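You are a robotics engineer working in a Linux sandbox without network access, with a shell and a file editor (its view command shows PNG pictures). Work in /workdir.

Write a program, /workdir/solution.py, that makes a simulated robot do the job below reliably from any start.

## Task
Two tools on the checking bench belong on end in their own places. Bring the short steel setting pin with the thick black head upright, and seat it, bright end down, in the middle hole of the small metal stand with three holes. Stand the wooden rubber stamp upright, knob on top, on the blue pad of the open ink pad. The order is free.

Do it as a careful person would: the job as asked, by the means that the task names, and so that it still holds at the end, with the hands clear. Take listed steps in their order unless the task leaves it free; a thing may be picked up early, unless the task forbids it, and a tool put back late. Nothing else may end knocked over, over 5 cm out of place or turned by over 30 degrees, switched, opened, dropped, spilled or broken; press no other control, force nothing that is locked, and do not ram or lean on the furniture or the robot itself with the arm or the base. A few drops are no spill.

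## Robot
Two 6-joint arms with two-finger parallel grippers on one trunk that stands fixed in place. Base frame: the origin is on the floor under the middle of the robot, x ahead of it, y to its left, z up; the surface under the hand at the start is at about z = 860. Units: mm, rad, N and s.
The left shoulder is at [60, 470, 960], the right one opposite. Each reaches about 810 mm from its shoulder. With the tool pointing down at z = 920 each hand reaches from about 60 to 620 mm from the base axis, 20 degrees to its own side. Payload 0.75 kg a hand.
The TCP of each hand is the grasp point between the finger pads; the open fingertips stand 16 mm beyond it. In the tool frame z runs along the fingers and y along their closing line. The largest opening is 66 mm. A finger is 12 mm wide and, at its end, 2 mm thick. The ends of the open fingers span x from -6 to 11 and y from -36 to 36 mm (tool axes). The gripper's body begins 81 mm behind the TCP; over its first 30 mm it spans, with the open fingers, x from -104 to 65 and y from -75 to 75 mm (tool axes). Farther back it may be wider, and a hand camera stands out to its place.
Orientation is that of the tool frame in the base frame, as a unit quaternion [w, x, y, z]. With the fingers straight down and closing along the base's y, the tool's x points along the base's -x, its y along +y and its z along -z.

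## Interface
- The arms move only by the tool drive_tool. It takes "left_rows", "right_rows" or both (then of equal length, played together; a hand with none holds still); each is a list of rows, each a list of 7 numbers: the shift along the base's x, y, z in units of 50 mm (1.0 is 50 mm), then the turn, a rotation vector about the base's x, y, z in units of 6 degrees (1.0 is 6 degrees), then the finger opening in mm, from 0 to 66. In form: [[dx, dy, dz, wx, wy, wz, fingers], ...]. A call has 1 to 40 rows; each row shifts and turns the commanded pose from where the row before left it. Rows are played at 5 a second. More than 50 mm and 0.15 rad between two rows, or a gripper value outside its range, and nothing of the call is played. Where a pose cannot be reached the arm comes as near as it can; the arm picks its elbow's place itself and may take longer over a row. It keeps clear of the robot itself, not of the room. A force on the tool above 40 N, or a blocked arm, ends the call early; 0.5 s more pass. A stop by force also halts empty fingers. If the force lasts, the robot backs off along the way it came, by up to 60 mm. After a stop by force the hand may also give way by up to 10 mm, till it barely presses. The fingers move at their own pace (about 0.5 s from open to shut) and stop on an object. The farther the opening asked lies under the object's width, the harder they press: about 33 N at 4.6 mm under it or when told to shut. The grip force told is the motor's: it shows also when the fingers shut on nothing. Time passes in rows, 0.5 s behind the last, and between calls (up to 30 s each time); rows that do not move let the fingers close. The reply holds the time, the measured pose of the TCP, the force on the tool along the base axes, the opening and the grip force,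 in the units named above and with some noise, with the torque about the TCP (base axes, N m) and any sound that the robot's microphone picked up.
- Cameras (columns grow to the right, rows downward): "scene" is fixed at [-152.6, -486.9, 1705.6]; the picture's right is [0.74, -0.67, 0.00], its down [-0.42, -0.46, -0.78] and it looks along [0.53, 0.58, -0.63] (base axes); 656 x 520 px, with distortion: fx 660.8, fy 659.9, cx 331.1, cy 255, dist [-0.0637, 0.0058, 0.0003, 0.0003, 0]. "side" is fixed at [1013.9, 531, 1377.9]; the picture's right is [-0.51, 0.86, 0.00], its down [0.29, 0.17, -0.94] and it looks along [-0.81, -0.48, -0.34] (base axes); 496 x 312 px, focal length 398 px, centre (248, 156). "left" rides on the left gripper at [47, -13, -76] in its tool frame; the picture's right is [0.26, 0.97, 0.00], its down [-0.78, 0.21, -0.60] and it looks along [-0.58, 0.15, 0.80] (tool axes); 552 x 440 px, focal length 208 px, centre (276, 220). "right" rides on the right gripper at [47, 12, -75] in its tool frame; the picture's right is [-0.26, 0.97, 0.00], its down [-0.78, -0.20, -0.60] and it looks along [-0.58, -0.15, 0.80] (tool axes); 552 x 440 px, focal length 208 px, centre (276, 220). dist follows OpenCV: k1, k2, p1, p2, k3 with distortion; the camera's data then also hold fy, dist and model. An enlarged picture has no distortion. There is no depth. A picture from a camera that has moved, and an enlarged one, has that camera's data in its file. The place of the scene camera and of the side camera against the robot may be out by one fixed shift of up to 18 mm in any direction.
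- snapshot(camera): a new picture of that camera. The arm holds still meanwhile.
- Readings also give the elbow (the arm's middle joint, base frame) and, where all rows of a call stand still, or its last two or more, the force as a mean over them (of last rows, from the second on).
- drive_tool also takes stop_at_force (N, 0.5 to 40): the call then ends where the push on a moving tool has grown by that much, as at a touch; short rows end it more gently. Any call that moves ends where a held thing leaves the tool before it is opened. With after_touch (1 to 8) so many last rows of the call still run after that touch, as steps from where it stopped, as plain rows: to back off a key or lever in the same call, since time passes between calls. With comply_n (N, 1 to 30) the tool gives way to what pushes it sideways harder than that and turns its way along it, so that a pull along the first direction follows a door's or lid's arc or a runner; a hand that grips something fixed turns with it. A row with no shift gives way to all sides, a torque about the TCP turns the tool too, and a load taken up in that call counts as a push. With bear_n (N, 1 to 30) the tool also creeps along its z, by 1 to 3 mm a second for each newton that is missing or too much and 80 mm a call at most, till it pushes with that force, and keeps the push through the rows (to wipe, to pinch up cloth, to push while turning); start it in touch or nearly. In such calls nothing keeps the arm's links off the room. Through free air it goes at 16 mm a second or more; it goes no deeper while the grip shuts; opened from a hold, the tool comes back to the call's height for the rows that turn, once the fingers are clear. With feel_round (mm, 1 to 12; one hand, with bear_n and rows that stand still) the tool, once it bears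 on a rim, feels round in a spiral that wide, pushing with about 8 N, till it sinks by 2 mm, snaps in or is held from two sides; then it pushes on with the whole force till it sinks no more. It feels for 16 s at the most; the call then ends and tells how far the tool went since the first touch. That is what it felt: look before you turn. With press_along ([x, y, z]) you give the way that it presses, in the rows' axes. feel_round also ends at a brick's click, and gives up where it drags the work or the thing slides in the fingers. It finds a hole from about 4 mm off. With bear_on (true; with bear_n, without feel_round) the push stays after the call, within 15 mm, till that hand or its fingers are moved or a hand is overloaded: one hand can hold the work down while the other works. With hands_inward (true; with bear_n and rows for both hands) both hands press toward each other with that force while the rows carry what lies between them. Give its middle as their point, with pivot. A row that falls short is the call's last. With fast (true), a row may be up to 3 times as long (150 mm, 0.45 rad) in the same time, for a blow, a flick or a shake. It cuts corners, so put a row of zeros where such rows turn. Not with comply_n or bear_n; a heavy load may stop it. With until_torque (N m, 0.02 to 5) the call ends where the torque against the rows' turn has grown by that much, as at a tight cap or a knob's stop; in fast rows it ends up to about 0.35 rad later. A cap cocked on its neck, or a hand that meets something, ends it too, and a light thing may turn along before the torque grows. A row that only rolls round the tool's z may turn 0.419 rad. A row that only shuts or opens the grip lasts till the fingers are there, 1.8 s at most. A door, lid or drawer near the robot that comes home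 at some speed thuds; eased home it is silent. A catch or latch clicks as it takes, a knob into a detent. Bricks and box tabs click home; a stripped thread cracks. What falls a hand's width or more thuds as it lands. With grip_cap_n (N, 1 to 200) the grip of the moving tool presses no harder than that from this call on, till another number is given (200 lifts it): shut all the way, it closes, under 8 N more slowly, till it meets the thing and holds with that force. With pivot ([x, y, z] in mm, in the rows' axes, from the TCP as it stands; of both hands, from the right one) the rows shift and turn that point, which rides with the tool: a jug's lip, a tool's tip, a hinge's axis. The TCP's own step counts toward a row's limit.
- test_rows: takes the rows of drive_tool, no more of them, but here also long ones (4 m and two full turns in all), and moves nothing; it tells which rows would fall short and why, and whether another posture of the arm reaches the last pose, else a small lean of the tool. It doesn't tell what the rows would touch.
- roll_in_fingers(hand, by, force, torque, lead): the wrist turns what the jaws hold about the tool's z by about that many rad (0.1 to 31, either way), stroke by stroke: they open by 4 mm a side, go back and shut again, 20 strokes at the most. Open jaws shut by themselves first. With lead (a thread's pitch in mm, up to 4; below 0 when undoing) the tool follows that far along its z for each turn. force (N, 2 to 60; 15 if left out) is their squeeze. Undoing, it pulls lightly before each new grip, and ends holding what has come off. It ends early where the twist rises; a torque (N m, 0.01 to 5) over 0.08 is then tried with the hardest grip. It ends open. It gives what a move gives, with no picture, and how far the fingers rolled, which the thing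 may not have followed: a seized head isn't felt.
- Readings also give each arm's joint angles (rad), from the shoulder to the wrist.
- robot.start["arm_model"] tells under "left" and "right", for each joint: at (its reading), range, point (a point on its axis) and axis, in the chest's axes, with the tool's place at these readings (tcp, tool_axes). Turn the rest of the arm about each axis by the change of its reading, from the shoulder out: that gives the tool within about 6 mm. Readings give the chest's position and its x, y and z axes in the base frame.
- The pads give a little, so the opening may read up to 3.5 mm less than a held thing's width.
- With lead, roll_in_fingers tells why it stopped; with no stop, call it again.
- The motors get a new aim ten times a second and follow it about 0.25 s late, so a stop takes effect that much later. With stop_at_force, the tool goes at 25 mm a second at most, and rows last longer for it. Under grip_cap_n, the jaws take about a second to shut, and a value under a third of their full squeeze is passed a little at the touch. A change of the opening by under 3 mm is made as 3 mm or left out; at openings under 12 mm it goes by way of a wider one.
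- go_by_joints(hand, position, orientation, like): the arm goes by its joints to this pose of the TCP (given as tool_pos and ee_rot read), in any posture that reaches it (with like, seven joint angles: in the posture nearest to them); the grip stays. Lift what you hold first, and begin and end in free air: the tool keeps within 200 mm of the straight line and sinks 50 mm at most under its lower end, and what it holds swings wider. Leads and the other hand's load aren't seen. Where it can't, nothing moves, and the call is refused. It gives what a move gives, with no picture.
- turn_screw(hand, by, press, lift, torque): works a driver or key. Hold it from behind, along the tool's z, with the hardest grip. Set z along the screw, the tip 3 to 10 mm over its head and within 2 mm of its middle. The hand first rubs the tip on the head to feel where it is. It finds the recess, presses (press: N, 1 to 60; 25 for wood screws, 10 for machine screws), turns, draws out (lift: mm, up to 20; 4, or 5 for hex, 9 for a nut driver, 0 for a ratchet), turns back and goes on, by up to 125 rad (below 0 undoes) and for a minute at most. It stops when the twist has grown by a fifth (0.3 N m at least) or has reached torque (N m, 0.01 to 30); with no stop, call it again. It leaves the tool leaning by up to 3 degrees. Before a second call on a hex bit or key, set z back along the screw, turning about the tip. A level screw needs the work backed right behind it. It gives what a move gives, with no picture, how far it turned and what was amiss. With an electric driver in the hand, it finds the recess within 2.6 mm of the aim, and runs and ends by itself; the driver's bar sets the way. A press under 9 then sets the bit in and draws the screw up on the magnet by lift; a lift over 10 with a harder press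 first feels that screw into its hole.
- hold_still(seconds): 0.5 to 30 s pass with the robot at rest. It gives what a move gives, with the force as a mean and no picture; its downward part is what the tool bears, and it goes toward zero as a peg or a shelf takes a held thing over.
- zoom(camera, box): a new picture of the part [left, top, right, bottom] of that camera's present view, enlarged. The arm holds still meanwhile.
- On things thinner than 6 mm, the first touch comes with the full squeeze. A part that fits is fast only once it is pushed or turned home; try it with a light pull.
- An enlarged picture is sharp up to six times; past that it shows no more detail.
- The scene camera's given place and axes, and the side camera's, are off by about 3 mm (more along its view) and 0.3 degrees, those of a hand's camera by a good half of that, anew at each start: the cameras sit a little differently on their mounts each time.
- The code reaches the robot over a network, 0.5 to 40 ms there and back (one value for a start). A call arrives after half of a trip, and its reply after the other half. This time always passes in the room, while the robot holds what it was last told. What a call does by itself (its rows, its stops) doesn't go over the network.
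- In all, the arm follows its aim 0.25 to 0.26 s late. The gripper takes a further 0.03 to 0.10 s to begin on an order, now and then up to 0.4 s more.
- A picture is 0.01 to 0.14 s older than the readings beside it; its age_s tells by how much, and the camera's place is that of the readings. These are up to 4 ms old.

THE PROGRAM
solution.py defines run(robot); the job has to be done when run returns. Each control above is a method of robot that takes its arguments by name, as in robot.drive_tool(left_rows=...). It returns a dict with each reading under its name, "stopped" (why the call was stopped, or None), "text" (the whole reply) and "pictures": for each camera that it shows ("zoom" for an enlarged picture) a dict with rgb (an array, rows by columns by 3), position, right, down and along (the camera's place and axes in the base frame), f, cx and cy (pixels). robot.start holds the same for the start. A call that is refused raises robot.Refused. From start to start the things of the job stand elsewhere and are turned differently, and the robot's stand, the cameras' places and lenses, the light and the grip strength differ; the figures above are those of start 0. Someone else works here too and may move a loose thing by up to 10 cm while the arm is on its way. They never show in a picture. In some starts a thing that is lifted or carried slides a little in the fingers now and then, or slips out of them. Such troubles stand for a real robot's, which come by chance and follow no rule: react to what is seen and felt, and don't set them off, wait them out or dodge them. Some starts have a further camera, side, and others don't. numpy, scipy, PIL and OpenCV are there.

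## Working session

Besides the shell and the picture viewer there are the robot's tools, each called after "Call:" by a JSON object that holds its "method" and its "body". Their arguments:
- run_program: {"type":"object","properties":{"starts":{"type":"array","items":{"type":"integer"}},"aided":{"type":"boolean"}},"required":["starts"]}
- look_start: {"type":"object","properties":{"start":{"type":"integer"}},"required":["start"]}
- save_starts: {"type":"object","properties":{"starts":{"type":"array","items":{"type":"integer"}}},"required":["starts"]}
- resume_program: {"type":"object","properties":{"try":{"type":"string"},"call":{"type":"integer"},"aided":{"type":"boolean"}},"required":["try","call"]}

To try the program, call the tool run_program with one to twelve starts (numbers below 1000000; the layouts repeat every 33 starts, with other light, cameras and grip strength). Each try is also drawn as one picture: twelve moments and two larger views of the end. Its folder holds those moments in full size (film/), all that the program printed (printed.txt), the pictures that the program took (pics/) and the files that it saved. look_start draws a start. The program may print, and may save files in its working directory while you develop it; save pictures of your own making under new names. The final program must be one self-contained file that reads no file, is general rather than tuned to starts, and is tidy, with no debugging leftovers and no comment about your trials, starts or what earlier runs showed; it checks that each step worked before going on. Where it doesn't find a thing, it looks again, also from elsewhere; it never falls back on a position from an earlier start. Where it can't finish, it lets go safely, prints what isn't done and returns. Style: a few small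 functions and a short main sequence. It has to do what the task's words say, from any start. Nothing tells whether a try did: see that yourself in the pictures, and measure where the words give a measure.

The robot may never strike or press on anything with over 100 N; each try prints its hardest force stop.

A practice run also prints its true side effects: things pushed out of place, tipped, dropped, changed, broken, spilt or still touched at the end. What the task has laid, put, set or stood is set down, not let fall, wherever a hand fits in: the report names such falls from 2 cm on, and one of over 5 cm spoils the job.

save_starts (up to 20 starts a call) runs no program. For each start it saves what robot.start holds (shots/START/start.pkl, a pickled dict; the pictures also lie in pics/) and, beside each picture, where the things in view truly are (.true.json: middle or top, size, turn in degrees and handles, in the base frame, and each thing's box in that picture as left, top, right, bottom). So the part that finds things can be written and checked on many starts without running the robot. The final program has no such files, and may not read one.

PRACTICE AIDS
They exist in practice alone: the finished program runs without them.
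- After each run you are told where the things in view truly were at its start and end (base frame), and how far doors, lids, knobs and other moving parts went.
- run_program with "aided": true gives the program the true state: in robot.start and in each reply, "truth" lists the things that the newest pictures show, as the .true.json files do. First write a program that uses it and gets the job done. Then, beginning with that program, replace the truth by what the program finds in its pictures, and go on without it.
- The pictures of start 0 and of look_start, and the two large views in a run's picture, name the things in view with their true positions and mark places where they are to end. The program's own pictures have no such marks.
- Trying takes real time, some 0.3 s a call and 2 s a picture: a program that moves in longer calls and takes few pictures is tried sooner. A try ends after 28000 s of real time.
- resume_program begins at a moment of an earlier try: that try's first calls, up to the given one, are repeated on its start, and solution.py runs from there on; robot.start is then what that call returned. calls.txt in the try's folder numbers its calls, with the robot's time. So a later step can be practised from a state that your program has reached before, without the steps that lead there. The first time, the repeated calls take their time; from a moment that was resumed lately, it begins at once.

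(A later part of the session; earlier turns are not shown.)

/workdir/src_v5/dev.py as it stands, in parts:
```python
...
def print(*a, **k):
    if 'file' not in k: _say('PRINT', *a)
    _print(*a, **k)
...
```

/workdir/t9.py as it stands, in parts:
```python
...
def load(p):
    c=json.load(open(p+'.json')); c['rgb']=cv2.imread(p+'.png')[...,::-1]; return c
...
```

```bash
cd /workdir && cat solution.py | sed -n 1,520p
```

```text
"""Seats the setting pin in the middle hole of its stand, and stands the rubber stamp on the ink pad.

Things are found by fitting their outlines to pictures. The arms' readings are a few degrees off, so
every close step is measured with the hand's own camera. Units are mm and rad; a pose is a 4 x 4 matrix.
"""
from itertools import product

import cv2
import numpy as np
from numpy.lib.stride_tricks import sliding_window_view
from numpy.linalg import inv, norm
from scipy.spatial import ConvexHull
from scipy.spatial.transform import Rotation

X, Y, Z = np.eye(3)
DEG = np.pi / 180
BENCH = 860.                                     # height of the bench top
RAIL_LOW, RAIL_LIP, RAIL_TOP = 885., 898., 905.  # underside, front edge and top of the flat rail along the bench


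class Trouble(Exception):
    """A step did not work out; the job is taken up again from a fresh look."""


# ---------------------------------------------------------------- geometry

def first(entry):
    return entry[0]


def unit(v):
    return v / np.maximum(norm(v, axis=-1, keepdims=True), 1e-9)


def pose(R=np.eye(3), p=(0, 0, 0)):
    T = np.eye(4)
    T[:3, :3], T[:3, 3] = R[:3, :3], p
    return T


def shift(v):
    return pose(p=v)


def turn(vector, about=(0, 0, 0)):
    R = cv2.Rodrigues(np.array(vector, float))[0]
    return pose(R, about - R @ about)


def turn_between(A, B):
    return Rotation.from_matrix(B[:3, :3] @ A[:3, :3].T).as_rotvec()


def apply(T, points):
    return np.asarray(points, float) @ T[:3, :3].T + T[:3, 3]


def round_of(step):
    """Turns about z, all the way round in steps of so many degrees."""
    return np.array([turn(Z * a * DEG) for a in range(0, 360, step)])


# ---------------------------------------------------------------- shapes

def lathe(profile, x=0):
    """The corners of a round body with these (radius, height) rings."""
    a = np.arange(28) * 2 * np.pi / 28
    return [(x + r * np.cos(b), r * np.sin(b), z) for r, z in profile for b in a]


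def stack(*layers):
    """The corners of a body with these rectangular (x from, x to, y from, y to, z) layers."""
    return [(x, y, z) for x0, x1, y0, y1, z in layers for x in (x0, x1) for y in (y0, y1)]


def slab(*layers):
    return stack(*[(-length / 2, length / 2, -width / 2, width / 2, z) for length, width, z in layers])


class Part:
    """A convex body or a flat patch; look names the shade in which its outline shows."""

    def __init__(self, points, look=None):
        self.points, self.look = np.array(points, float), look
        solid = np.ptp(self.points[:, 2]) > 0
        self.planes = np.unique(ConvexHull(self.points).equations.round(4), axis=0) if solid else None

    def distance(self, points):
        return (points @ self.planes[:, :3].T + self.planes[:, 3]).max(1)

    def hides(self, eye, points, beyond=False):
        """Which lines of sight pass through the part before (or also beyond) their points."""
        if self.planes is None:
            return np.zeros(len(points), bool)
        slope = (points - eye) @ self.planes[:, :3].T + 1e-9
        t = -(self.planes @ np.append(eye, 1) + .15) / slope
        return np.where(slope < 0, t, 0).max(1) < np.where(slope > 0, t, 9 if beyond else 1).min(1)


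class Thing:
    """A rigid thing, upright in its own frame with the origin under its foot."""

    def __init__(self, name, shade, parts, rests, leans=(), width=None):
        self.name, self.shade, self.parts = name, shade, parts
        self.rests, self.leans = rests, list(leans)  # how it may lie on the bench, and against something
        self.width = width                           # its thickness where the fingers take it
        self.points = np.vstack([part.points for part in parts])
        self.middle = (self.points.min(0) + self.points.max(0)) / 2
        self.radius = norm(self.points - self.middle, axis=1).max()
        self.hull = Part(self.points[::1 + len(self.points) // 100])
        self.pose = None

    def centre(self, T=None):
        return apply(self.pose if T is None else T, self.middle)

    def height(self, T):
        """How far it is above the bench in this pose."""
        return apply(T, self.points)[:, 2].min() - BENCH

    def sunk(self, T, eye, drop):
        """The pose moved along the line of sight from the eye till it is lower by drop."""
        ray = self.centre(T) - eye
        return shift(-ray * drop / ray[2]) @ T

    def resting(self, R, xy):
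        T = shift(np.append(xy[:2], 0) - self.centre(R)) @ R
        return shift(-Z * self.height(T)) @ T


def leaning(axis, tilts, step):
    return [yaw @ turn(axis * tilt * DEG) for tilt in tilts for yaw in round_of(step)]


HOLE_TOP, HOLE_BOTTOM, HOLE_DEPTH, HOLE_PITCH = 38., 12., 26., 40.
PAD_TOP, PAD_SIZE, RUBBER_SIZE, BLOCK_SIZE = 14., (100, 62), (58, 26), (62, 30)

PIN = Thing('setting pin', 'dark', [
    Part(lathe([(5.2, 0), (5.9, .7), (5.9, 46)]), 'any'),
    Part(lathe([(11, 45), (11, 79.2), (9.2, 81)]), 'dark')],
    leaning(X, [90], 10), leaning(X, [0], 360) + leaning(X, [45, 68, 112], 15), width=22)
STAMP = Thing('rubber stamp', 'wood', [
    Part(slab((*RUBBER_SIZE, 0), (*RUBBER_SIZE, 4)), 'wood'),
    Part(slab((58, 26, 3), (61.5, 29.5, 5), (61.5, 29.5, 15), (58, 26, 17)), 'wood'),
    Part(lathe([(9, 16), (7.3, 36)]), 'wood'),
    Part(lathe([(7.3, 35.3), (15.7, 58), (15.8, 61), (14.9, 67.7), (11.7, 71.8), (.1, 78)]), 'wood')],
    leaning(X, [89], 15) + leaning(Y, [108], 15) + leaning(X, [0], 15), leaning(X, [18, 36, 54, 72, 105], 15), width=32)
STAND = Thing('pin stand', 'any', [Part(slab((120, 50, 0), (120, 50, 11), (118, 48, 12)), 'any')] + [
    Part(lathe(profile, x), look) for x in (-HOLE_PITCH, 0, HOLE_PITCH) for profile, look in (
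        ([(14.8, HOLE_BOTTOM - 1), (14.8, HOLE_TOP - .1)], 'any'), ([(14.8, HOLE_TOP)], 'any'), ([(8.2, HOLE_TOP)], 'any'))],
    leaning(X, [0], 10)[:18])
PAD = Thing('ink pad', 'blue', [Part(slab((*PAD_SIZE, PAD_TOP)), 'blue'), Part(slab((110, 72, 0), (110, 72, PAD_TOP - 1)))],
            leaning(X, [0], 10)[:18])
THINGS, TARGET, SEAT = (PIN, STAMP, STAND, PAD), {PIN: STAND, STAMP: PAD}, {PIN: HOLE_BOTTOM, STAMP: PAD_TOP}


def fingers(gap):
    """Both fingers at this opening, in the tool frame."""
    blade = stack((-2, 10, 0, 3, 16), (-13, 22, 0, 23, -42), (-17, 25, 0, 26, -81))
    knuckle = stack((8, 27, 8, 30, -44), (8, 27, 8, 30, -81))
    return [Part((np.array(body) + Y * gap / 2) * (1, side, 1)) for body in (blade, knuckle) for side in (-1, 1)]


BODY = [Part(stack((-108, 70, -80, 80, -77), (-108, 70, -80, 80, -115))), Part(slab((110, 110, -115), (110, 110, -250)))]


def rails(edge):
    """The flat rail with its front at this x, and the box rail behind it."""
    return [Part(stack(*[(edge + x0, edge + x1, -700, 700, z) for z in heights]))
            for x0, x1, heights in ((0, 100, (RAIL_LOW, RAIL_TOP)), (128, 216, (RAIL_LOW, BENCH + 104)))]


# ---------------------------------------------------------------- pictures

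GOOD_FIT = {PIN: .44, STAND: .38, STAMP: .24, PAD: .18}  # the least quality of a fit that is believed
SURE_FIT = {PIN: .54, STAND: .5, STAMP: .45, PAD: .42}   # the quality that ends a search


def camera_pose(pic):
    return pose(np.array([pic['right'], pic['down'], pic['along']], float).T, pic['position'])


def project(pic, points):
    d = apply(inv(camera_pose(pic)), points)
    xy = d[..., :2] / np.maximum(d[..., 2:], 1e-3)
    k1, k2 = pic.get('dist', (0, 0))[:2]
    r2 = np.minimum((xy ** 2).sum(-1, keepdims=True), 2)
    return xy * (1 + k1 * r2 + k2 * r2 ** 2) * (pic['f'], pic.get('fy', pic['f'])) + (pic['cx'], pic['cy'])


def in_frame(pic, uv):
    return ((uv > 1) & (uv < np.array(pic['rgb'].shape[1::-1]) - 2)).all(-1)


def hidden(pic, points):
    """Which points lie behind one of the picture's screens: the fingers, the rails or another thing."""
    out = np.zeros(len(points), bool)
    for parts, place, beyond in pic['screens']:
        eye, local = apply(inv(place), pic['position']), apply(inv(place), points)
        for part in parts:
            out |= part.hides(eye, local, beyond)
    return out


def blur(image, sigma):
    return cv2.GaussianBlur(image, (0, 0), float(sigma))


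def shades(pic, grid):
    """The picture sampled at a grid of places: its shades by name, and where the grid is in view."""
    uv = (project(pic, grid) - .5).astype(np.float32)
    inside = in_frame(pic, uv)
    stride = np.median(norm(np.diff(uv, axis=0), axis=-1)[inside[1:]]) if inside[1:].any() else 1
    rgb = pic['rgb'].astype(np.float32) + 1
    cast = np.median(rgb[::4, ::4] / rgb[::4, ::4].mean(-1, keepdims=True), axis=(0, 1))
    rgb = cv2.remap(blur(rgb / cast, np.clip(.45 * stride, .3, 4)), uv, None, cv2.INTER_LINEAR, borderMode=cv2.BORDER_REPLICATE)
    red, green, blue = np.log(rgb + 20).transpose(2, 0, 1)
    return {'grey': rgb.mean(-1) + 15, 'wood': 2.4 * np.maximum(red - green, 0), 'blue': np.maximum(blue - red, 0)}, inside


def flat_view(pic, grid):
    """The shades at a grid of places, and which of these are in sight."""
    shade, inside = shades(pic, grid)
    inside[inside] = ~hidden(pic, grid[inside])
    return shade, inside


def rail_edge(pic, place, depth, width, share):
    """The x of the first rise in brightness round a place that runs along y and has a share of the strongest, or None."""
    x, y = np.meshgrid(np.arange(-depth, depth, 1.), np.linspace(-width, width, 80), indexing='ij')
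    rises = []
    for skew in np.arange(-4, 5) * .03:
        shade, inside = flat_view(pic, place + np.dstack([x + skew * y, y, 0 * x]))
        steps = zip(np.log(shade['grey'][4:] / shade['grey'][:-4]), inside[4:] & inside[:-4])
        rises.append(np.array([np.median(row[seen]) if seen.sum() > 25 else 0 for row, seen in steps]))
    rise = max(rises, key=max)
    strong = np.flatnonzero(rise > max(.08, share * rise.max()))
    return place[0] + x[strong[0] + rise[strong[0]:strong[0] + 6].argmax(), 0] + 2 if len(strong) else None


def spots(pic, thing, rail, count):
    """The places in front of the rail that look most like the thing."""
    x, y = np.meshgrid(np.arange(210, 660, 2.), np.arange(-520, 560, 2.), indexing='ij')
    grid = np.dstack([x, y, np.full_like(x, thing.centre(thing.resting(thing.rests[0], X))[2])])
    shade, inside = flat_view(pic, grid)
    if thing.shade == 'any':
        slope = np.array(np.gradient(np.log(blur(shade['grey'], 1))))
        a, b = slope / (norm(slope, axis=0) + .03)
        aa, ab, bb = blur(a * a, 5), blur(a * b, 5), blur(b * b, 5)
        cue = blur(aa + bb - np.hypot(aa - bb, 2 * ab), 14)  # edges that run in all directions
    elif thing.shade == 'dark':
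        cue = blur(cv2.morphologyEx(np.log(shade['grey']), cv2.MORPH_BLACKHAT, np.ones((1, 29))), 4)
    else:
        cue = blur(shade[thing.shade], thing.radius / 8)
    cue = cue * inside * (x < rail + 40)
    peaks = (cue == cv2.dilate(cue, np.ones((31, 31)))) & (cue > .25 * cue.max())
    return grid[peaks][np.argsort(-cue[peaks])[:count]]


class View:
    """The picture round a place, as a camera aimed at that place would see it at so many pixels to the mm."""

    FAINT = {'dark': .025, 'any': .02, 'wood': .05, 'blue': .05}  # the slope at which an edge counts half

    def __init__(self, pic, centre, radius, scale):
        self.pic, self.eye = pic, np.array(pic['position'], float)
        along = unit(centre - self.eye)
        down = unit(np.cross(along, pic['right']))
        self.axes = np.stack([np.cross(down, along), down, along], 1)
        self.scale, self.f, self.c = scale, scale * norm(centre - self.eye), int(radius * scale)
        u, v = np.meshgrid(*[np.arange(-self.c, self.c + 1.)] * 2)
        self.shade, self.inside = shades(pic, self.eye + np.dstack([u, v, np.full_like(u, self.f)]) @ self.axes.T)
        self.slopes = {name: np.dstack(np.gradient(blur(image, .8))[::-1]) * self.inside[..., None]
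                       for name, image in self.shade.items()}
        self.slopes['dark'] = self.slopes['any'] = -self.slopes['grey'] / blur(self.shade['grey'], 3)[..., None]
        self.maps = {}

    def project(self, points):
        d = (points - self.eye) @ self.axes
        return d[..., :2] / np.maximum(d[..., 2:], 1) * self.f + self.c

    def outline(self, thing, T, step):
        """Points on the thing's outline with their outward normals and looks, and which of them are in sight."""
        eye, pieces = apply(inv(T), self.eye), []
        for part in [part for part in thing.parts if part.look]:
            uv = self.project(apply(T, part.points))
            ring = cv2.convexHull(uv.astype(np.float32), returnPoints=False).ravel()
            ring = np.append(ring, ring[0])
            sides = np.diff(uv[ring], axis=0)
            run = np.append(0, np.cumsum(norm(sides, axis=1)))
            share, i = np.modf(np.interp(np.arange(step / 2, run[-1], step), run, np.arange(len(ring))))
            i = i.astype(int)
            points = part.points[ring[i]] + share[:, None] * (part.points[ring[i + 1]] - part.points[ring[i]])
            own = ~np.any([other.hides(eye, points, part.look == 'wood') for other in thing.parts if other is not part], 0)
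            pieces.append((points[own], unit(sides[i[own], ::-1] * (1, -1)), np.full(own.sum(), part.look)))
        points, normals, looks = map(np.concatenate, zip(*pieces))
        points = apply(T, points)
        u, v = np.clip(self.project(points), 0, 2 * self.c).round().astype(int).T
        return points, normals, looks, self.inside[v, u] & ~hidden(self.pic, points)

    def colour_match(self, thing, T):
        """The share of the thing's colour that lies within its outline; for a grey thing, the share of that which is grey."""
        covered = np.zeros(self.inside.shape, np.uint8)
        for part in [part for part in thing.parts if part.look]:
            corners = self.project(apply(T, part.points)).clip(-1e4, 1e4).round().astype(np.int32)
            cv2.fillConvexPoly(covered, cv2.convexHull(corners), 1)
        if thing.shade in self.shade:
            coloured = (self.shade[thing.shade] > .25) & self.inside
            return covered[coloured].sum() / (coloured.sum() + 1)
        return 1 - covered[(self.shade['wood'] + self.shade['blue'] > .35) & self.inside].sum() / (covered.sum() + 1)

    def strength(self, look, slope, normal):
        """From 0 to 1, how well a slope of the shade marks an edge with this outward normal."""
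        across = -(slope * normal).sum(-1)
        beside = slope[..., 0] * normal[..., 1] - slope[..., 1] * normal[..., 0]
        return np.maximum((abs(across) if look == 'any' else across) - 1.5 * abs(beside), 0) / self.FAINT[look]

    def match(self, thing, T, span):
        """The score and the pose of the best shift of the thing across the view, by up to span pixels."""
        points, normals, looks, seen = self.outline(thing, T, 3)
        u, v = np.clip(self.project(points), 0, 2 * self.c).round().astype(int).T
        heading = np.round(np.arctan2(normals[:, 1], normals[:, 0]) / (2 * np.pi) * 24).astype(int) % 24
        score = np.zeros((2 * span + 1,) * 2)
        for look in set(looks):
            if look not in self.maps:
                maps = [self.strength(look, self.slopes[look], R[:2, 0]).astype(np.float32) for R in round_of(15)]
                maps = np.array([blur(cv2.dilate(m / (m + 1), np.ones((3, 3))), 1) for m in maps])
                self.maps[look] = sliding_window_view(np.pad(maps, ((0, 0), (span, span), (span, span))), score.shape, (1, 2))
            pick = seen & (looks == look)
            score += self.maps[look][heading[pick], v[pick], u[pick]].sum(0) / (.75 * seen.sum() + .25 * len(seen))
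        dv, du = np.subtract(np.unravel_index(score.argmax(), score.shape), span)
        return score.max(), shift(self.axes @ (du, dv, 0) / self.scale) @ T

    def edges(self, uv, normals, looks, reach):
        """For each point: how far out along its normal the best edge within reach lies, and its merit."""
        s = np.arange(-reach, reach + .1, .5)
        at = (uv[:, None] + s[:, None] * normals[:, None]).astype(np.float32)
        power = np.zeros(at.shape[:2])
        for look in set(looks):
            pick = looks == look
            power[pick] = self.strength(look, cv2.remap(self.slopes[look], at[pick], None, cv2.INTER_CUBIC), normals[pick, None])
        before, here, after = power[:, :-2], power[:, 1:-1], power[:, 2:]
        merit = here / (here + 1) * ((here > before) & (here >= after))
        best = np.arange(len(uv)), (merit * np.exp(-(s[1:-1] / reach) ** 2)).argmax(1)
        fine = .25 * (before - after)[best] / np.minimum((before - 2 * here + after)[best], -1e-9)
        return s[best[1] + 1] + np.clip(fine, -.5, .5), merit[best]

    def fit(self, thing, T, guess, firmness):
        """Draws the outline onto the edges, held to the guess by a 6 x 6 weight. Gives the quality and the pose."""
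        if thing is PIN:  # its roll does not show, and must not drift
            firmness = firmness + 1e6 * np.outer(*[np.append(0 * Z, guess[:3, 2])] * 2)
        for reach in (12, 9, 7, 5, 4, 3, 3):
            points, normals, looks, seen = self.outline(thing, T, 3)
            if seen.sum() < max(20, .2 * len(seen)):
                return 0, T
            points, normals, centre = points[seen], normals[seen], thing.centre(T)
            uv = self.project(points)
            offset, merit = self.edges(uv, normals, looks[seen], reach)
            J = np.stack([((self.project(points + .01 * axis) - uv) * normals).sum(1) * 100 for axis in (X, Y, Z)], 1)
            J = np.hstack([J, np.cross(points - centre, J)])
            pull = firmness @ np.append(thing.centre(guess) - centre, turn_between(T, guess))
            step = np.zeros(6)
            for width in reach / np.array([2, 3, 4, 4]):
                weight = .15 * merit / (1 + ((J @ step - offset) / width) ** 2) ** 2 / width ** 2
                step = np.linalg.solve(J.T @ (J * weight[:, None]) + firmness, J.T @ (weight * offset) + pull)
            T = shift(step[:3]) @ turn(step[3:], centre) @ T
        support = (merit * np.exp(-((J @ step - offset) / 1.5) ** 2)).sum() / (.75 * seen.sum() + .25 * len(seen))
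        return support * self.colour_match(thing, T), T


def firmness(mm, degrees, frame=np.eye(4)):
    """The weight of a guess that is good to so many mm and degrees, along and about the frame's axes."""
    R = np.kron(np.eye(2), frame[:3, :3])
    return R @ np.diag(np.append(np.ones(3) * mm, np.ones(3) * degrees * DEG) ** -2) @ R.T


def locate(pic, thing, guesses, span, firm):
    """The quality and the pose of the best fit near any of the guesses, up to span mm across the view."""
    centre = np.mean([thing.centre(T) for T in guesses], 0)
    coarse, fine = (View(pic, centre, 1.15 * thing.radius + span, scale) for scale in (1, 2.5))
    ranked = sorted(((*coarse.match(thing, T, span), T) for T in guesses), key=first, reverse=True)
    fits = [(*fine.fit(thing, T, guess, firm), guess) for _, T, guess in ranked[:6]]
    quality, T, guess = max(fits, key=first)
    if .15 < quality < SURE_FIT[thing] + .05:  # it may have caught on a shadow or a wrong edge
        nudges = [turn(way * 8 * DEG, thing.centre(T)) for way in (0 * X, X, Y, Z, -X, -Y, -Z)]
        nudges += [shift(fine.axes @ way * 7) for way in (X, Y, -X, -Y)]
        fits += [fine.fit(thing, nudge @ T, guess, firm) for nudge in nudges]
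    return max(fits, key=first)[:2]


# ---------------------------------------------------------------- arms

SHOULDERS = {'left': np.array([60, 470, 960.]), 'right': np.array([60, -470, 960.])}
UPPER_ARM, FOREARM, HAND = np.array([59.5, 0, 300]), 300., 199.8
LOWEST = np.array([-2.3, -1.2, .6, -2.95, .25, -2.95])   # joint angles that plans keep within
HIGHEST = np.array([2.3, 1.18, 2.6, 2.95, 2.1, 2.95])
COMFORT = np.array([.5, .4, .4, .5, .4, .4])             # and how far from these they had better stay
BACKLASH = np.array([3, 19, 8, 3, 3, 3]) / 1000          # how far a joint trails its command, either way
HOLD, GRIP = Z * 61, np.array([-1, 0, 6.])               # the point that is held: in the thing, and in the tool
OPEN, EMPTY = 30, 6                                      # how much wider than a thing the fingers open; the gap of empty ones


class Arm:
    """One arm, steered by its joint angles so that their friction can be allowed for."""

    def __init__(self, robot, side):
        self.robot, self.side, self.shoulder = robot, side, SHOULDERS[side]
        self.load = self.held = None  # the thing in the fingers, and its pose in the tool frame
        self.read(robot.start)
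        self.mount = inv(self.pose) @ camera_pose(robot.start['pictures'][side])
        self.command, self.opening = self.q, 66
        self.lead = self.lag = np.zeros(6)  # what the command is ahead by to bear the weight, and the joints behind by friction

    def forward(self, q):
        upper = turn(Z * q[0]) @ turn(Y * q[1])
        fore = upper @ turn(Y * q[2])
        tool = fore @ turn(Z * q[3]) @ turn(Y * q[4]) @ turn(Z * q[5])
        return pose(tool, self.shoulder + apply(upper, UPPER_ARM) + FOREARM * fore[:3, 2] + HAND * tool[:3, 2])

    def joints(self, T):
        """The joint angles for a tool pose, or for an array of them."""
        x, y, z = np.moveaxis(T[..., :3, 3] - HAND * T[..., :3, 2] - self.shoulder, -1, 0)
        span, upper, lean = np.sqrt(x * x + y * y + z * z), norm(UPPER_ARM), np.arctan2(np.hypot(x, y), z)
        rise, sink = (np.arccos(np.clip((a * a + span * span - b * b) / (2 * a * span), -1, 1))
                      for a, b in ((upper, FOREARM), (FOREARM, upper)))
        swing, shoulder, pitch = np.arctan2(y, x), lean - rise - np.arctan2(UPPER_ARM[0], UPPER_ARM[2]), lean + sink
        fore = Rotation.from_euler('ZY', np.stack([swing, pitch], -1).reshape(-1, 2)).as_matrix().reshape(T[..., :3, :3].shape)
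        W = np.swapaxes(fore, -1, -2) @ T[..., :3, :3]
        return np.stack([swing, shoulder, pitch - shoulder, np.arctan2(W[..., 1, 2], W[..., 0, 2]),
                         np.arccos(np.clip(W[..., 2, 2], -1, 1)), np.arctan2(W[..., 2, 1], -W[..., 2, 0])], -1)

    def strain(self, T):
        """The cost of tool poses: nought if comfortable, infinite beyond the limits or with the hand's body in the bench."""
        q = self.joints(T)
        room = np.minimum(q - LOWEST, HIGHEST - q)
        lowest = (T[..., 2, :3] @ BODY[0].points.T).min(-1) + T[..., 2, 3]
        return np.where((room > 0).all(-1) & (lowest > BENCH - 2), (np.maximum(1 - room / COMFORT, 0) ** 2).sum(-1), np.inf)

    def read(self, reply):
        R = Rotation.from_quat(np.roll(reply[self.side + '_ee_rot'], -1)).as_matrix()
        self.pose, self.gap = pose(R, reply[self.side + '_tool_pos']), reply[self.side + '_finger_gap']
        self.q = self.joints(self.pose)
        if self.load:
            self.load.pose = self.pose @ self.held

    def play(self, commands):
        """Plays a list of commanded joint angles."""
        poses = [self.forward(q) for q in [self.command, *commands]]
        rows = [[*map(float, (B[:3, 3] - A[:3, 3]) / 50), *map(float, turn_between(A, B) / (6 * DEG)), self.opening]
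                for A, B in zip(poses, poses[1:])]
        for i in range(0, len(rows), 40):
            reply = self.robot.drive_tool(**{self.side + '_rows': rows[i:i + 40]})
            self.read(reply)
            self.command = commands[:i + 40][-1]
            if reply['stopped'] or abs(self.q - self.command).max() > .2:
                self.command, self.lag = self.q, np.zeros(6)
                raise Trouble(f'the {self.side} arm stopped short: {reply["stopped"] or "it did not follow"}')

    def follow(self, path, pace=1.):
        """Goes through these joint angles, taking up the backlash where a joint turns back. Tells whether it got on."""
        start, here, command, commands = self.pose[:3, 3], self.q, self.command, []
        for q in path:
            change = q - here
            slack = (self.lag + np.sign(change) * BACKLASH) * np.clip(abs(change) / .002, 0, 1)
            way = [self.forward(here + change * i / 8) for i in range(9)]
            effort = max(max(norm(B[:3, 3] - A[:3, 3]) / 25, norm(turn_between(A, B)) / .11) for A, B in zip(way, way[1:]))
            count = int(np.ceil(max(8 * effort, abs(change).max() / .11, .01) / pace))
            commands += [command + slack + change * i / count for i in range(count + 1)]
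            here, command, self.lag = q, commands[-1], self.lag - slack
        self.play(commands)
        got_on = norm(self.pose[:3, 3] - start) > norm(way[-1][:3, 3] - start) / 2
        if got_on:
            self.lead = self.command - self.q + self.lag
        return got_on

    def move(self, T, pace=.25):
        q = self.joints(T)
        if (q < LOWEST - (.12, .12, .28, .12, .12, .12)).any() or (q > HIGHEST + .06).any() or abs(q - self.q).max() > 1.2:
            raise Trouble(f'the {self.side} arm cannot reach on from here')
        return self.follow([q], pace)

    def ease(self):
        """Takes back what was commanded in vain against an obstacle."""
        self.play([self.q + self.lead])
        self.lag = np.zeros(6)

    def touch_down(self, reach):
        """Sinks in small steps until the load bears on something, and tells whether it did within reach."""
        start, heights = self.pose, [self.pose[2, 3]]
        while heights[-1] > heights[0] - reach and len(heights) < reach:
            self.move(shift(Z * (heights[-1] - 3 - heights[0])) @ start)
            heights.append(self.pose[2, 3])
            if len(heights) > 3 and heights[-4] - heights[-1] < 3:
                self.ease()
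                return True
        return False

    def grip(self, opening):
        self.opening = float(opening)
        self.play([self.command] * 3)


# ---------------------------------------------------------------- the work cell

def tool_pose(place, heading, lean):
    """A tool at this place that leans away from straight down toward the heading, with its camera behind."""
    return shift(place) @ turn(Z * heading * DEG) @ turn(Y * (180 - lean) * DEG)


def known_things(besides):
    return [thing for thing in THINGS if thing.pose is not None and thing is not besides]


class Cell:
    """The arms, the cameras and what is known of the bench."""

    def __init__(self, robot):
        self.robot = robot
        self.arms = {side: Arm(robot, side) for side in SHOULDERS}
        self.rail = None  # the x of the rail's front edge
        for thing in THINGS:
```

```bash
cd /workdir && cat solution.py | sed -n 520,1100p
```

```text
        for thing in THINGS:
            thing.pose = None

    def nearest_arm(self, place):
        return min(self.arms.values(), key=lambda arm: norm(arm.shoulder - place))

    def loaded_arm(self):
        return next((arm for arm in self.arms.values() if arm.load), None)

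    # ---- looking

    def picture(self, camera, places=None, radius=0):
        """A new picture, enlarged round the places if any are given and in view."""
        lens, arm, box = self.robot.start['pictures'][camera], self.arms.get(camera), None
        if places is not None:
            T = arm.pose @ arm.mount if arm else camera_pose(lens)
            lens = {**lens, 'right': T[:3, 0], 'down': T[:3, 1], 'along': T[:3, 2], 'position': T[:3, 3]}
            size = np.array(lens['rgb'].shape[1::-1])
            uv = project(lens, [place + radius * way for place in places for way in [*T[:3, :3].T, *-T[:3, :3].T]]).clip(0, size)
            half = size * np.clip((np.ptp(uv, axis=0) / size).max(), 1 / 6, 1) / 2
            centre = np.clip((uv.min(0) + uv.max(0)) / 2, half, size - half)
            box = [int(v) for v in (*(centre - half), *(centre + half))]
        reply = self.robot.zoom(camera=camera, box=box) if box else self.robot.snapshot(camera=camera)
        pic = reply['pictures']['zoom' if box else camera]
        return {**pic, 'screens': [(fingers(arm.gap), camera_pose(pic) @ inv(arm.mount), True)] if arm else []}

    def screened(self, pic, thing):
        """The picture with the rails and the other things as further screens, which may hide some of the thing."""
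        others = [(other.parts, other.pose, False) for other in known_things(thing)]
        return {**pic, 'screens': pic['screens'] + others + [(rails(self.rail), np.eye(4), False)]}

    def share_in_sight(self, pic, thing):
        seen = View(self.screened(pic, thing), thing.centre(), thing.radius, 1).outline(thing, thing.pose, 3)[3]
        return seen.sum() / (len(seen) + 1)

    def examine(self, camera, thing, spot, again=True):
        """The quality and the pose of the best fit of a thing that lies anyhow at this spot."""
        pic = self.screened(self.picture(camera, [spot], 1.15 * thing.radius + 25), thing)
        guesses = [shift(spot - thing.centre(R)) @ R for R in thing.rests + thing.leans]
        guesses = [thing.sunk(T, pic['position'], thing.height(T)) for T in guesses]
        quality, T = locate(pic, thing, guesses, 30, firmness(15, 10 if thing.leans else 3))
        if camera not in self.arms:  # from afar, the bench tells the distance better than the size does
            T = thing.sunk(T, pic['position'], thing.height(T))
        head = apply(T, [HOLD])
        if thing is PIN and (hidden(pic, head) | ~in_frame(pic, project(pic, head))).any():  # any stripe may pass for its shaft
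            return 0, T
        off_centre = norm(np.cross(unit(spot - pic['position']), thing.centre(T) - spot))
        if again and quality > GOOD_FIT[thing] and off_centre > 20:  # a better fit may lie just outside the search
            return max((quality, T), self.examine(camera, thing, thing.centre(T), False), key=first)
        return quality, T

    def search(self, camera, things, likely=(), least=GOOD_FIT):
        """Looks for things at the likely places and then all over the view. Those not found have no pose after."""
        pic = self.picture(camera)
        if camera == 'scene' or not self.rail:
            self.rail = rail_edge(pic, np.array([530, 0, RAIL_LIP]), 130, 350, 0) or self.rail
        for thing in things if self.rail else ():
            best = least[thing], None
            for spot in [*likely, *spots(pic, thing, self.rail, 5)]:
                best = max(best, self.examine(camera, thing, spot), key=first)
                if best[0] > SURE_FIT[thing]:
                    break
            thing.pose = T = best[1]
            if camera in self.arms and T is not None and apply(T, thing.points)[:, 0].max() > self.rail - 40:
                lip = np.array([self.rail, thing.centre()[1], RAIL_LIP + np.clip(thing.height(T), -20, 15)])
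                self.rail = rail_edge(pic, lip, 26, 80, .6) or self.rail

    def find(self, *things):
        """Finds things that have no pose, with the fixed cameras and then with the hands' cameras from several places."""
        views = [(camera, None) for camera in ('scene', 'side') if camera in self.robot.start['pictures']]
        views += [('right', -130), ('left', 130), ('right', -330), ('left', 330), ('right', 0)]
        for least, (camera, y) in product((SURE_FIT, GOOD_FIT), views):
            if all(thing.pose is not None for thing in things):
                return
            if y is None:
                self.park()
            else:
                self.look_at(self.arms[camera], np.array([400, y, BENCH + 80]))
            self.search(camera, [thing for thing in things if thing.pose is None], least=least)
        for thing in things:
            if thing.pose is None:
                raise Trouble(f'cannot see the {thing.name}')

    def inspect(self, thing, arm=None, like=None):
        """Finds out how a thing lies with a close look, following it if it has moved. Gives the arm that looked."""
        for heading in (None, None, 60, -60):
            self.find(thing)
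            place = thing.centre()
            eye = arm or self.nearest_arm(place)
            self.look_at(eye, place, like if heading is None else tool_pose(place, heading, 20))
            self.search(eye.side, [thing], [place])
            if thing.pose is not None and norm(thing.centre() - place) < 50:
                return eye
        raise Trouble(f'the {thing.name} is not where it seemed to be')

    def track(self, pic, thing, span, degrees=4):
        """Updates the pose of a thing that is known to within span mm, and tells whether it was seen there."""
        ray = unit(thing.centre() - pic['position'])
        guesses = [shift(ray * depth * span) @ thing.pose for depth in (0, -.4, .4)]
        if thing is STAND:  # one hole looks like the next
            guesses += [thing.pose @ shift(X * side * HOLE_PITCH) for side in (-1, 1)]
        quality, T = locate(self.screened(pic, thing), thing, guesses, span, firmness(span / 2, degrees))
        if quality > GOOD_FIT[thing]:
            thing.pose = T
        return quality > GOOD_FIT[thing]

    def track_load(self, arm, pic=None):
        """Updates how the load sits in the fingers, where it may have slid or swung, and tells whether it showed."""
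        thing = arm.load
        if arm.gap < EMPTY:
            raise Trouble(f'the {thing.name} has left the fingers')
        pic = self.screened(pic or self.picture(arm.side, [thing.centre()], thing.radius + 20), thing)
        tool = camera_pose(pic) @ inv(arm.mount)
        swings = [Y * angle for angle in (0, -10, 10, -20, 20, -32, 32, -45, 45)]
        swings += [12 * X, -12 * X, 12 * Z, -12 * Z] if thing is STAMP else []
        guesses = [tool @ turn(swing * DEG, GRIP) @ arm.held for swing in swings]
        quality, T = locate(pic, thing, guesses, 15, firmness((6, 3, 6), 10, tool))
        if thing is PIN:  # the sheen on its head can make it seem smaller, so a change must fit the better the further off it is
            unchanged = locate(pic, thing, guesses[:1], 4, firmness(.3, .3))
            further = norm(thing.centre(T) - pic['position']) - norm(thing.centre(unchanged[1]) - pic['position'])
            if unchanged[0] > max(quality - .03 - .015 * further, GOOD_FIT[thing]):
                quality, T = unchanged
        if quality > GOOD_FIT[thing]:
            arm.held, thing.pose = inv(tool) @ T, T
        return quality > GOOD_FIT[thing]

    # ---- moving

    def clearance(self, T, gap, skip=None, held=None):
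        """How near the hand in this pose comes to anything but skip; skip moves along with it if it is held."""
        moving = [(part, T) for part in fingers(gap) + BODY] + ([] if held is None else [(skip.hull, T @ held)])
        fixed = [(thing.hull, thing.pose) for thing in known_things(skip)]
        marks = [apply(place, part.points) for part, place in fixed]
        if self.rail:
            fixed += [(part, np.eye(4)) for part in rails(self.rail)]
            marks += [[(self.rail + x, T[1, 3] + y, z) for y in range(-200, 200, 10)] for x, z in ((0, RAIL_TOP), (128, BENCH + 104))]
        corners = np.vstack([apply(place, part.points) for part, place in moving])
        gaps = [part.distance(apply(inv(place), corners)).min() for part, place in fixed]
        gaps += [part.distance(apply(inv(place), np.vstack(marks))).min() for part, place in moving if marks]
        return min([corners[:, 2].min() - BENCH] + gaps)

    def crowding(self, T, gap, skip=None):
        """The cost of how little room the hand has in this pose and on its way there."""
        room = min(self.clearance(T @ shift(-Z * back), gap, skip) for back in (0, 30))
        return max(1 - room / 8, 0) ** 2 if room > -12 else np.inf

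    def cheapest(self, arm, poses, costs):
        """Which of these tool poses costs least, counting the arm's strain, its way there and the room that it has."""
        costs = costs + arm.strain(poses) + abs(arm.joints(poses) - arm.q).sum(1) / 20
        cost, i = min((costs[i] + self.crowding(poses[i], 66, arm.load), i) for i in np.argsort(costs)[:25])
        if not np.isfinite(cost):
            raise Trouble(f'the {arm.side} arm has no way to get there')
        return i

    def swing(self, arm, q):
        """Goes to these joint angles on as low a way as is clear."""
        for lift in (0, .04, .08, .14, .22, .32):
            start, end = arm.q - lift * np.eye(6)[1], q - lift * np.eye(6)[1]
            room = [self.clearance(arm.forward(on_way), arm.gap, arm.load, arm.held) for on_way in np.linspace(start, end, 16)]
            if min(room) > (20 if lift else min(20, room[0] - 1, room[-1] - 1)):
                break
        arm.follow([start, end, q] if lift else [q])

    def park(self, besides=None):
        for arm in self.arms.values():
            q = arm.joints(tool_pose((300, arm.shoulder[1], BENCH + 290), 0, 0))
            if arm is not besides and not arm.load and abs(arm.q - q).max() > .2:
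                self.swing(arm, q)

    def travel(self, arm, T):
        self.park(besides=arm)
        self.swing(arm, arm.joints(T))

    def look_at(self, arm, place, like=None):
        """Brings the hand to where its camera sees the place well, past the stamp if it holds that."""
        like = tool_pose(place, 0, 10) if like is None else like
        ways = [(tool_pose(place, heading, lean) @ shift((-10, aside, -back)), back / 100)
                for heading in range(0, 360, 15) for lean in (0, 10, 20, 30, 40) for back in (140, 200)
                for aside in ((-125, 125) if arm.load is STAMP else (0,))]
        poses = np.array([T for T, _ in ways])
        costs = np.array([cost + norm(turn_between(like, T)) for T, cost in ways])
        if self.rail:  # from behind its edge, the rail may hide the place
            costs += np.maximum((poses @ arm.mount)[:, 0, 3] + 25 - self.rail, 0) / 40
        self.travel(arm, poses[self.cheapest(arm, poses, costs)])


# ---------------------------------------------------------------- planning

SLANTS = {PIN: (50, 62), STAMP: (0, 30)}  # the slants of grasp at which the camera sees the thing's foot and its place
DETOUR = 3.5                              # the cost of a direct move from which it may pay to set the thing down on the way


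def grasps(start):
    """Tool poses in the frame of a thing that lies so, their slants, and their costs.

    The slant is positive where the camera is on the side of the thing's foot, and so can watch it.
    """
    slants = np.array([0, 15, 30, 40, 48, 55, 62, 70, 80, 90, 105, 120, -30, -55, -75, -90, -105])
    headings, slants = (grid.ravel() for grid in np.meshgrid(range(0, 360, 15), slants))
    poses = np.array([tool_pose(HOLD, *way) @ shift(-GRIP) for way in zip(headings, slants)])
    slope = abs((start @ poses)[:, 2, 1])  # the fingers should close on a level line
    return poses, slants, abs(slants) / 100 + (slants < 0) * .5 + (slope / .3) ** 2


def pad_places(rail):
    """For each way round, the stamp's pose in the pad's frame that is furthest from the rim and the rail, and its cost."""
    offsets = np.array([(x, y, PAD_TOP) for x in range(-40, 41) for y in range(-20, 21)])
    places, costs = [], []
    for R in round_of(10):
        to_rim = (np.array(PAD_SIZE) / 2 - abs(offsets[:, :2]) - abs(R[:2, :2]) @ RUBBER_SIZE / 2).min(1)
        to_rail = rail - apply(PAD.pose, offsets)[:, 0] - abs((PAD.pose @ R)[0, :2]) @ BLOCK_SIZE / 2
        margin = np.minimum(to_rim, to_rail - 4) + 3 * np.minimum(to_rim - 1, 0) - .05 * norm(offsets[:, :2], axis=1)
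        places.append(shift(offsets[margin.argmax()]) @ R)
        costs.append(max(1 - margin.max() / 16, 0) ** 2 * 2)
    return np.array(places), np.where(np.array(costs) < min(costs) + .8, costs, np.inf)


def final_places(cell, thing):
    """The poses in which the thing may end, and their costs."""
    places, costs = (shift(Z * HOLE_BOTTOM) @ round_of(15), np.zeros(24)) if thing is PIN else pad_places(cell.rail)
    return TARGET[thing].pose @ places, costs


def spare_places(cell, thing):
    """Poses on free parts of the bench, costed by how well the arm nearest to the target could take the thing from there."""
    near = thing if TARGET[thing].pose is None else TARGET[thing]
    shoulder, places, costs = cell.nearest_arm(near.centre()).shoulder, [], []
    for xy in np.array([(cell.rail - x, y) for x in (145, 185, 225) for y in range(-350, 351, 50)]):
        if all(norm(other.centre()[:2] - xy) > 2 * other.radius + 50 for other in known_things(thing)):
            back = shoulder[:2] - xy
            top = np.append(unit(back), 0) if thing is PIN else np.append(unit(back) / 3, 1)  # where its top had best point
            places += [thing.resting(R, xy) for R in thing.rests]
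            costs += [3 * max(1 - R[:3, 2] @ top, 0) + ((norm(back) - 470) / 120) ** 2 for R in thing.rests]
    best, rolls = np.argsort(costs)[:len(costs) // 2], round_of(15 if thing is PIN else 180)
    return (np.array(places)[best, None] @ rolls).reshape(-1, 4, 4), np.repeat(np.array(costs)[best], len(rolls))


def easiest_move(cell, thing, goals, goal_costs, slants=(-120, 120)):
    """The cost, the arm and the grasp of the easiest way to move the thing to one of the goals."""
    height = thing.height(thing.pose)
    start = shift(-Z * height * (height < 12)) @ thing.pose
    poses, slant, costs = grasps(start)
    costs = np.where((slants[0] <= slant) & (slant <= slants[1]), costs, np.inf)
    options = []
    for arm in cell.arms.values():
        taking = costs + np.maximum(*(arm.strain(start @ poses @ shift(-Z * back)) for back in (0, 45)))
        for i in np.argsort(taking)[:40]:
            cost = taking[i] + cell.crowding(start @ poses[i], thing.width + OPEN, thing)
            putting = goal_costs + arm.strain(goals @ poses[i]) if cost < np.inf else []
            options += [(cost + putting[k], arm, poses[i], goals[k]) for k in np.argsort(putting)[:3]]
    options = [(cost + cell.crowding(goal @ grasp, 66, thing), arm, grasp)
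               for cost, arm, grasp, goal in sorted(options, key=first)[:30]]
    return min(options, key=first, default=(np.inf, None, None))


def plan(cell, thing):
    """The arm and the grasp for the next move, and whether this is to the thing's place rather than to a spare one."""
    places, costs = final_places(cell, thing)
    cost, arm, grasp = easiest_move(cell, thing, places, costs - costs.min(), SLANTS[thing])
    if cost > DETOUR:
        spare_cost, *way = easiest_move(cell, thing, *spare_places(cell, thing))
        if spare_cost + DETOUR / 2 < min(cost, 4 * DETOUR):
            return *way, False
    if cost > 3 * DETOUR:
        thing.pose = None
        raise Trouble(f'no hand can take the {thing.name} as it seems to lie')
    return arm, grasp, True


# ---------------------------------------------------------------- handling

def close_in(cell, thing, arm, grasp):
    """Steers the open fingers round the thing by the hand's camera, till they are there or rest on something."""
    stalls = 0
    for back, span in ((25, 25), (8, 15), (0, 10), (0, 10), (0, 10), (0, 10), (None, 10)):
        expected, pic = thing.pose, cell.picture(arm.side, [thing.centre()], thing.radius + span)
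        if not cell.track(pic, thing, span) or norm(turn_between(expected, thing.pose)) > 20 * DEG:
            raise Trouble(f'the {thing.name} is no longer where it was')
        miss = norm((apply(inv(arm.pose) @ thing.pose, HOLD) - GRIP) / (2.5, 3, 3))
        if miss < 1 or back is None or stalls == 2:
            break
        stalls = 0 if arm.move(thing.pose @ grasp @ shift(-Z * back)) else stalls + 1
    if stalls:
        arm.ease()
    if miss > 3.5:
        raise Trouble(f'the fingers do not get round the {thing.name}')


def pick(cell, thing, arm, grasp):
    """Grips the thing and lifts it clear of the bench and the rail."""
    arm.grip(thing.width + OPEN)
    cell.travel(arm, thing.pose @ grasp @ shift(-Z * 55))
    close_in(cell, thing, arm, grasp)
    held = inv(arm.pose) @ thing.pose
    arm.grip(0)
    if not -9 < arm.gap - thing.width < 5:
        raise Trouble(f'the fingers missed the {thing.name}')
    arm.load, arm.held = thing, shift(-Y * apply(held, HOLD)[1]) @ held
    points = apply(thing.pose, thing.points)
    away = -X * np.clip(points[:, 0].max() + 25 - cell.rail, 0, 80)
    if (points[points[:, 2] < RAIL_LOW, 0] > cell.rail - 12).any():
        arm.move(shift(away + 6 * Z) @ arm.pose)
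        away = 0
    arm.move(shift(away + 35 * Z) @ arm.pose)
    cell.track_load(arm)


def release(arm):
    """Opens the fingers and draws them back along their length."""
    arm.load = arm.held = None
    arm.grip(66)
    arm.move(shift(10 * Z) @ arm.pose @ shift(-Z * 55))


def best_place(cell, arm):
    """The final pose of the load that suits the way it is held."""
    places, costs = final_places(cell, arm.load)
    poses = places @ inv(arm.held)
    if arm.load is PIN:  # the hand should not look along the row of holes
        costs = costs + .5 * (poses[:, :3, 0] @ STAND.pose[:3, 0]) ** 2 + .5 * (poses[:, :3, 2] @ STAND.pose[:3, 0]) ** 2
    return places[cell.cheapest(arm, poses, costs)]


def bring_over(cell, arm, height):
    """Carries the load to a height over its place. Gives that place in the target's frame."""
    place = best_place(cell, arm)
    cell.travel(arm, shift(Z * height) @ place @ inv(arm.held))
    return inv(TARGET[arm.load].pose) @ place


def sight(cell, arm, place, span):
    """Looks at the load and its target, and gives where its foot is from its place."""
    thing, target = arm.load, TARGET[arm.load]
    pic = cell.picture(arm.side, [thing.centre(), target.centre()], 60)
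    if not cell.track_load(arm, pic) and thing is PIN:
        raise Trouble(f'lost sight of the {thing.name}')
    seen = cell.track(pic, target, span, 1.5)
    offset = (inv(target.pose) @ thing.pose)[:3, 3] - place[:3, 3]
    if not seen and offset[2] > 8 and cell.share_in_sight(pic, target) > (.6 if offset[2] > 32 else .3):
        raise Trouble(f'the {target.name} is no longer where it was')
    return offset


def hover(arm, place, height):
    return arm.move(TARGET[arm.load].pose @ shift(Z * height) @ place @ inv(arm.held), pace=.15)


def sink_into_hole(cell, arm, place):
    """Lowers the pin step by step, steering its tip over the hole or sliding it off the rim. Tells whether it went in."""
    heights = [np.inf]
    while len(heights) < 6 or heights[-6] - heights[-1] > 1.5:
        offset = sight(cell, arm, place, 25 if heights[-1] > 10 else 6)
        heights.append(offset[2] - HOLE_DEPTH)
        if heights[-1] < -3:
            return norm(offset[:2]) < 10
        if abs(heights[-1]) < 1.5:
            hover(arm, shift(-offset * (.5, .5, 0)) @ place, offset[2] - 1.2)
        else:
            hover(arm, place, offset[2] - max(heights[-1] / 2, 3.5))
    arm.ease()
    return False


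def insert_pin(cell, arm):
    place = bring_over(cell, arm, HOLE_DEPTH + 17)
    for _ in range(4):
        if sink_into_hole(cell, arm, place):
            hover(arm, place, 6)
            if arm.touch_down(15) and sight(cell, arm, place, 6)[2] < 8:
                return release(arm)
        hover(arm, place, HOLE_DEPTH + 12)
    raise Trouble('the pin does not go into the hole')


def sink_to_pad(cell, arm, place):
    """Lowers the stamp step by step to just over the pad. Tells whether it got past the rail."""
    for height, span in ((40, 25), (22, 12), (10, 12)):
        sight(cell, arm, place, span)
        if not hover(arm, place, height) and height < RAIL_TOP - BENCH - PAD_TOP:
            arm.ease()
            return False
    return True


def set_stamp(cell, arm):
    place = bring_over(cell, arm, 55)
    for slack in (-3, -2, -1, 0):
        if not sink_to_pad(cell, arm, place):
            place = inv(PAD.pose) @ shift(-4 * X) @ PAD.pose @ place
        elif arm.touch_down(32):
            sight(cell, arm, place, 6)
            if in_place(STAMP, slack):
                return release(arm)
        hover(arm, place, 50)
    raise Trouble('the stamp does not come to stand on the pad')


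def set_aside(cell, arm):
    """Sets the load down on the bench, where it can be taken afresh."""
    places, costs = spare_places(cell, arm.load)
    place = places[cell.cheapest(arm, places @ inv(arm.held), costs)]
    cell.travel(arm, shift(Z * 35) @ place @ inv(arm.held))
    cell.track_load(arm)
    arm.move(shift(Z * 14) @ place @ inv(arm.held))
    arm.touch_down(40)
    release(arm)


def recover(cell, arm):
    """Gets a hand clear after trouble, keeping hold of a load that is still there."""
    if arm.load:
        arm.grip(0)
        if arm.gap > EMPTY:
            return arm.move(shift(Z * np.clip(60 - arm.load.height(arm.load.pose), 0, 40)) @ arm.pose)
        arm.load.pose = arm.load.resting(arm.load.rests[0], arm.load.centre())
        arm.load = arm.held = None
    if arm.pose[2, 3] < BENCH + 110:
        release(arm)


# ---------------------------------------------------------------- the job

def in_place(thing, slack=0):
    """Whether the thing stands where it belongs, going by the latest poses."""
    T = inv(TARGET[thing].pose) @ thing.pose
    if T[2, 2] < np.cos(12 * DEG) or T[2, 3] > SEAT[thing] + 10:
        return False
    if thing is PIN:
        return norm(thing.centre(T)[:2]) < 10
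    return (abs(apply(T, slab((*RUBBER_SIZE, 0)))[:, :2]) < np.array(PAD_SIZE) / 2 + 2.5 + slack).all()


def confirmed(cell, camera, thing):
    """Whether one picture shows the thing in its place: either of the two, and the other where it then has to be."""
    target = TARGET[thing]
    before = thing.pose, target.pose
    if any(T is None for T in before) or thing.pose[2, 2] < np.cos(20 * DEG) or norm(thing.centre() - target.centre()) > 90:
        return False
    pic = cell.picture(camera, [thing.centre(), target.centre()], 85)
    aside, span = (thing.centre() - target.centre()) * (1, 1, 0) * (thing is STAMP), 10 if thing is PIN else 30
    offset = aside + Z * (SEAT[thing] + thing.middle[2] - target.middle[2])
    for one, other, sign in ((target, thing, 1), (thing, target, -1)):
        if cell.track(pic, one, 30):
            other.pose = shift(one.centre() + sign * offset - other.centre()) @ other.pose
            if cell.track(pic, other, span):
                height = (inv(target.pose) @ thing.pose)[2, 3] - SEAT[thing]
                thing.pose = thing.sunk(thing.pose, pic['position'], np.clip(height, -span / 2, span / 2))
                if in_place(thing):
                    return True
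        thing.pose, target.pose = before
    return False


def attempt(cell, thing, regrasp):
    """One go at bringing the thing to its place; tells whether it is seen there afterwards."""
    arm, target = cell.loaded_arm(), TARGET[thing]
    if arm and (regrasp or arm.load is not thing):
        return set_aside(cell, arm)
    if arm:
        cell.inspect(target, arm, like=arm.pose)
        cell.track_load(arm)
    else:
        cell.find(thing, target)
        if confirmed(cell, cell.inspect(thing).side, thing):
            return True
        arm, grasp, direct = plan(cell, thing)
        if direct:
            cell.inspect(target, arm)
        pick(cell, thing, arm, grasp)
        if not direct:
            return set_aside(cell, arm)
    (insert_pin if thing is PIN else set_stamp)(cell, arm)
    cell.look_at(arm, target.centre() + 25 * Z, like=arm.pose)
    return confirmed(cell, arm.side, thing)


def guarded(step, cell, *arguments):
    """Runs a step and gives its result; after trouble it gets the hands clear and gives None."""
    try:
        return step(cell, *arguments)
    except (Trouble, cell.robot.Refused) as trouble:
        print(trouble)
        for arm in cell.arms.values() if step is not recover else ():
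            guarded(recover, cell, arm)


def do_job(cell, thing):
    """Keeps at it till the thing is in its place, with a new grasp if the same one has failed twice."""
    failures = 0
    for _ in range(8):
        if guarded(attempt, cell, thing, failures > 1):
            return True
        failures = failures + 1 if cell.loaded_arm() else 0
    for _ in range(3):
        if cell.loaded_arm():
            guarded(set_aside, cell, cell.loaded_arm())
    return False


def run(robot):
    cell = Cell(robot)
    guarded(Cell.search, cell, 'scene', THINGS)
    for thing in (PIN, STAMP):
        do_job(cell, thing)
    for thing in (PIN, STAMP):
        guarded(Cell.park, cell)
        if not (guarded(confirmed, cell, 'scene', thing) or do_job(cell, thing)):
            print(f'not done: the {thing.name} is not in its place')
    guarded(Cell.park, cell)
```

```bash
cd /workdir && cat sheet.py | head -30; python3 - <<'E'
from PIL import Image, ImageDraw
import json
d='runs/028_start108/pics/'
names=['000_scene','028_zoom','034_zoom','042_right','052_scene','058_side','067_right','000_side']
ims=[Image.open(d+n+'.png').convert('RGB') for n in names]
W=520;H=420
S=Image.new('RGB',(W*3,H*3))
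for i,(n,im) in enumerate(zip(names,ims)):
    im=im.copy(); im.thumbnail((W,H)); ImageDraw.Draw(im).text((4,4),n,fill=(255,255,0))
    S.paste(im,((i%3)*W,(i//3)*H))
S.save('/workdir/look108.png')
for n in names:
    j=json.load(open(d+n+'.json')); print(n,j.get('position'))
E
```

```text
from dv import *
NAMED={t.name:t for t in THINGS}
def fits(run):
    F=pickle.load(open(f'/workdir/runs/{run}/fits.pkl','rb'))
    for f in F:
        f['pic']['rgb']=cv2.imdecode(f['png'],1); f['pic']['screens']=[([Part(x) for x in a],b,c) for a,b,c in f['screens']]; f['thing']=NAMED[f['thing']]
    return F
if __name__=='__main__':
    F=fits(sys.argv[1]); sel=eval(sys.argv[2]) if len(sys.argv)>2 else range(len(F))
    sel=[i for i in sel if i<len(F)]
    cols=8 if len(sel)>20 else 5 if len(sel)>8 else 4
    tile([overlay(F[i]['pic'],F[i]['thing'],F[i]['T'],f"{i} {F[i]['who']} {F[i]['q']:.2f}",size=1600//cols) for i in sel],'v/a.jpg',cols)
000_scene [1004.8, 182.7, 1729.5]
028_zoom [508.7, -75.1, 966.0]
034_zoom [474.5, -75.9, 1000.6]
042_right [421.5, -129.1, 1076.3]
052_scene [1004.8, 182.7, 1729.5]
058_side [364.2, -698.5, 1383.4]
067_right [333.8, -120.8, 1138.0]
000_side [364.2, -698.5, 1383.4]
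```

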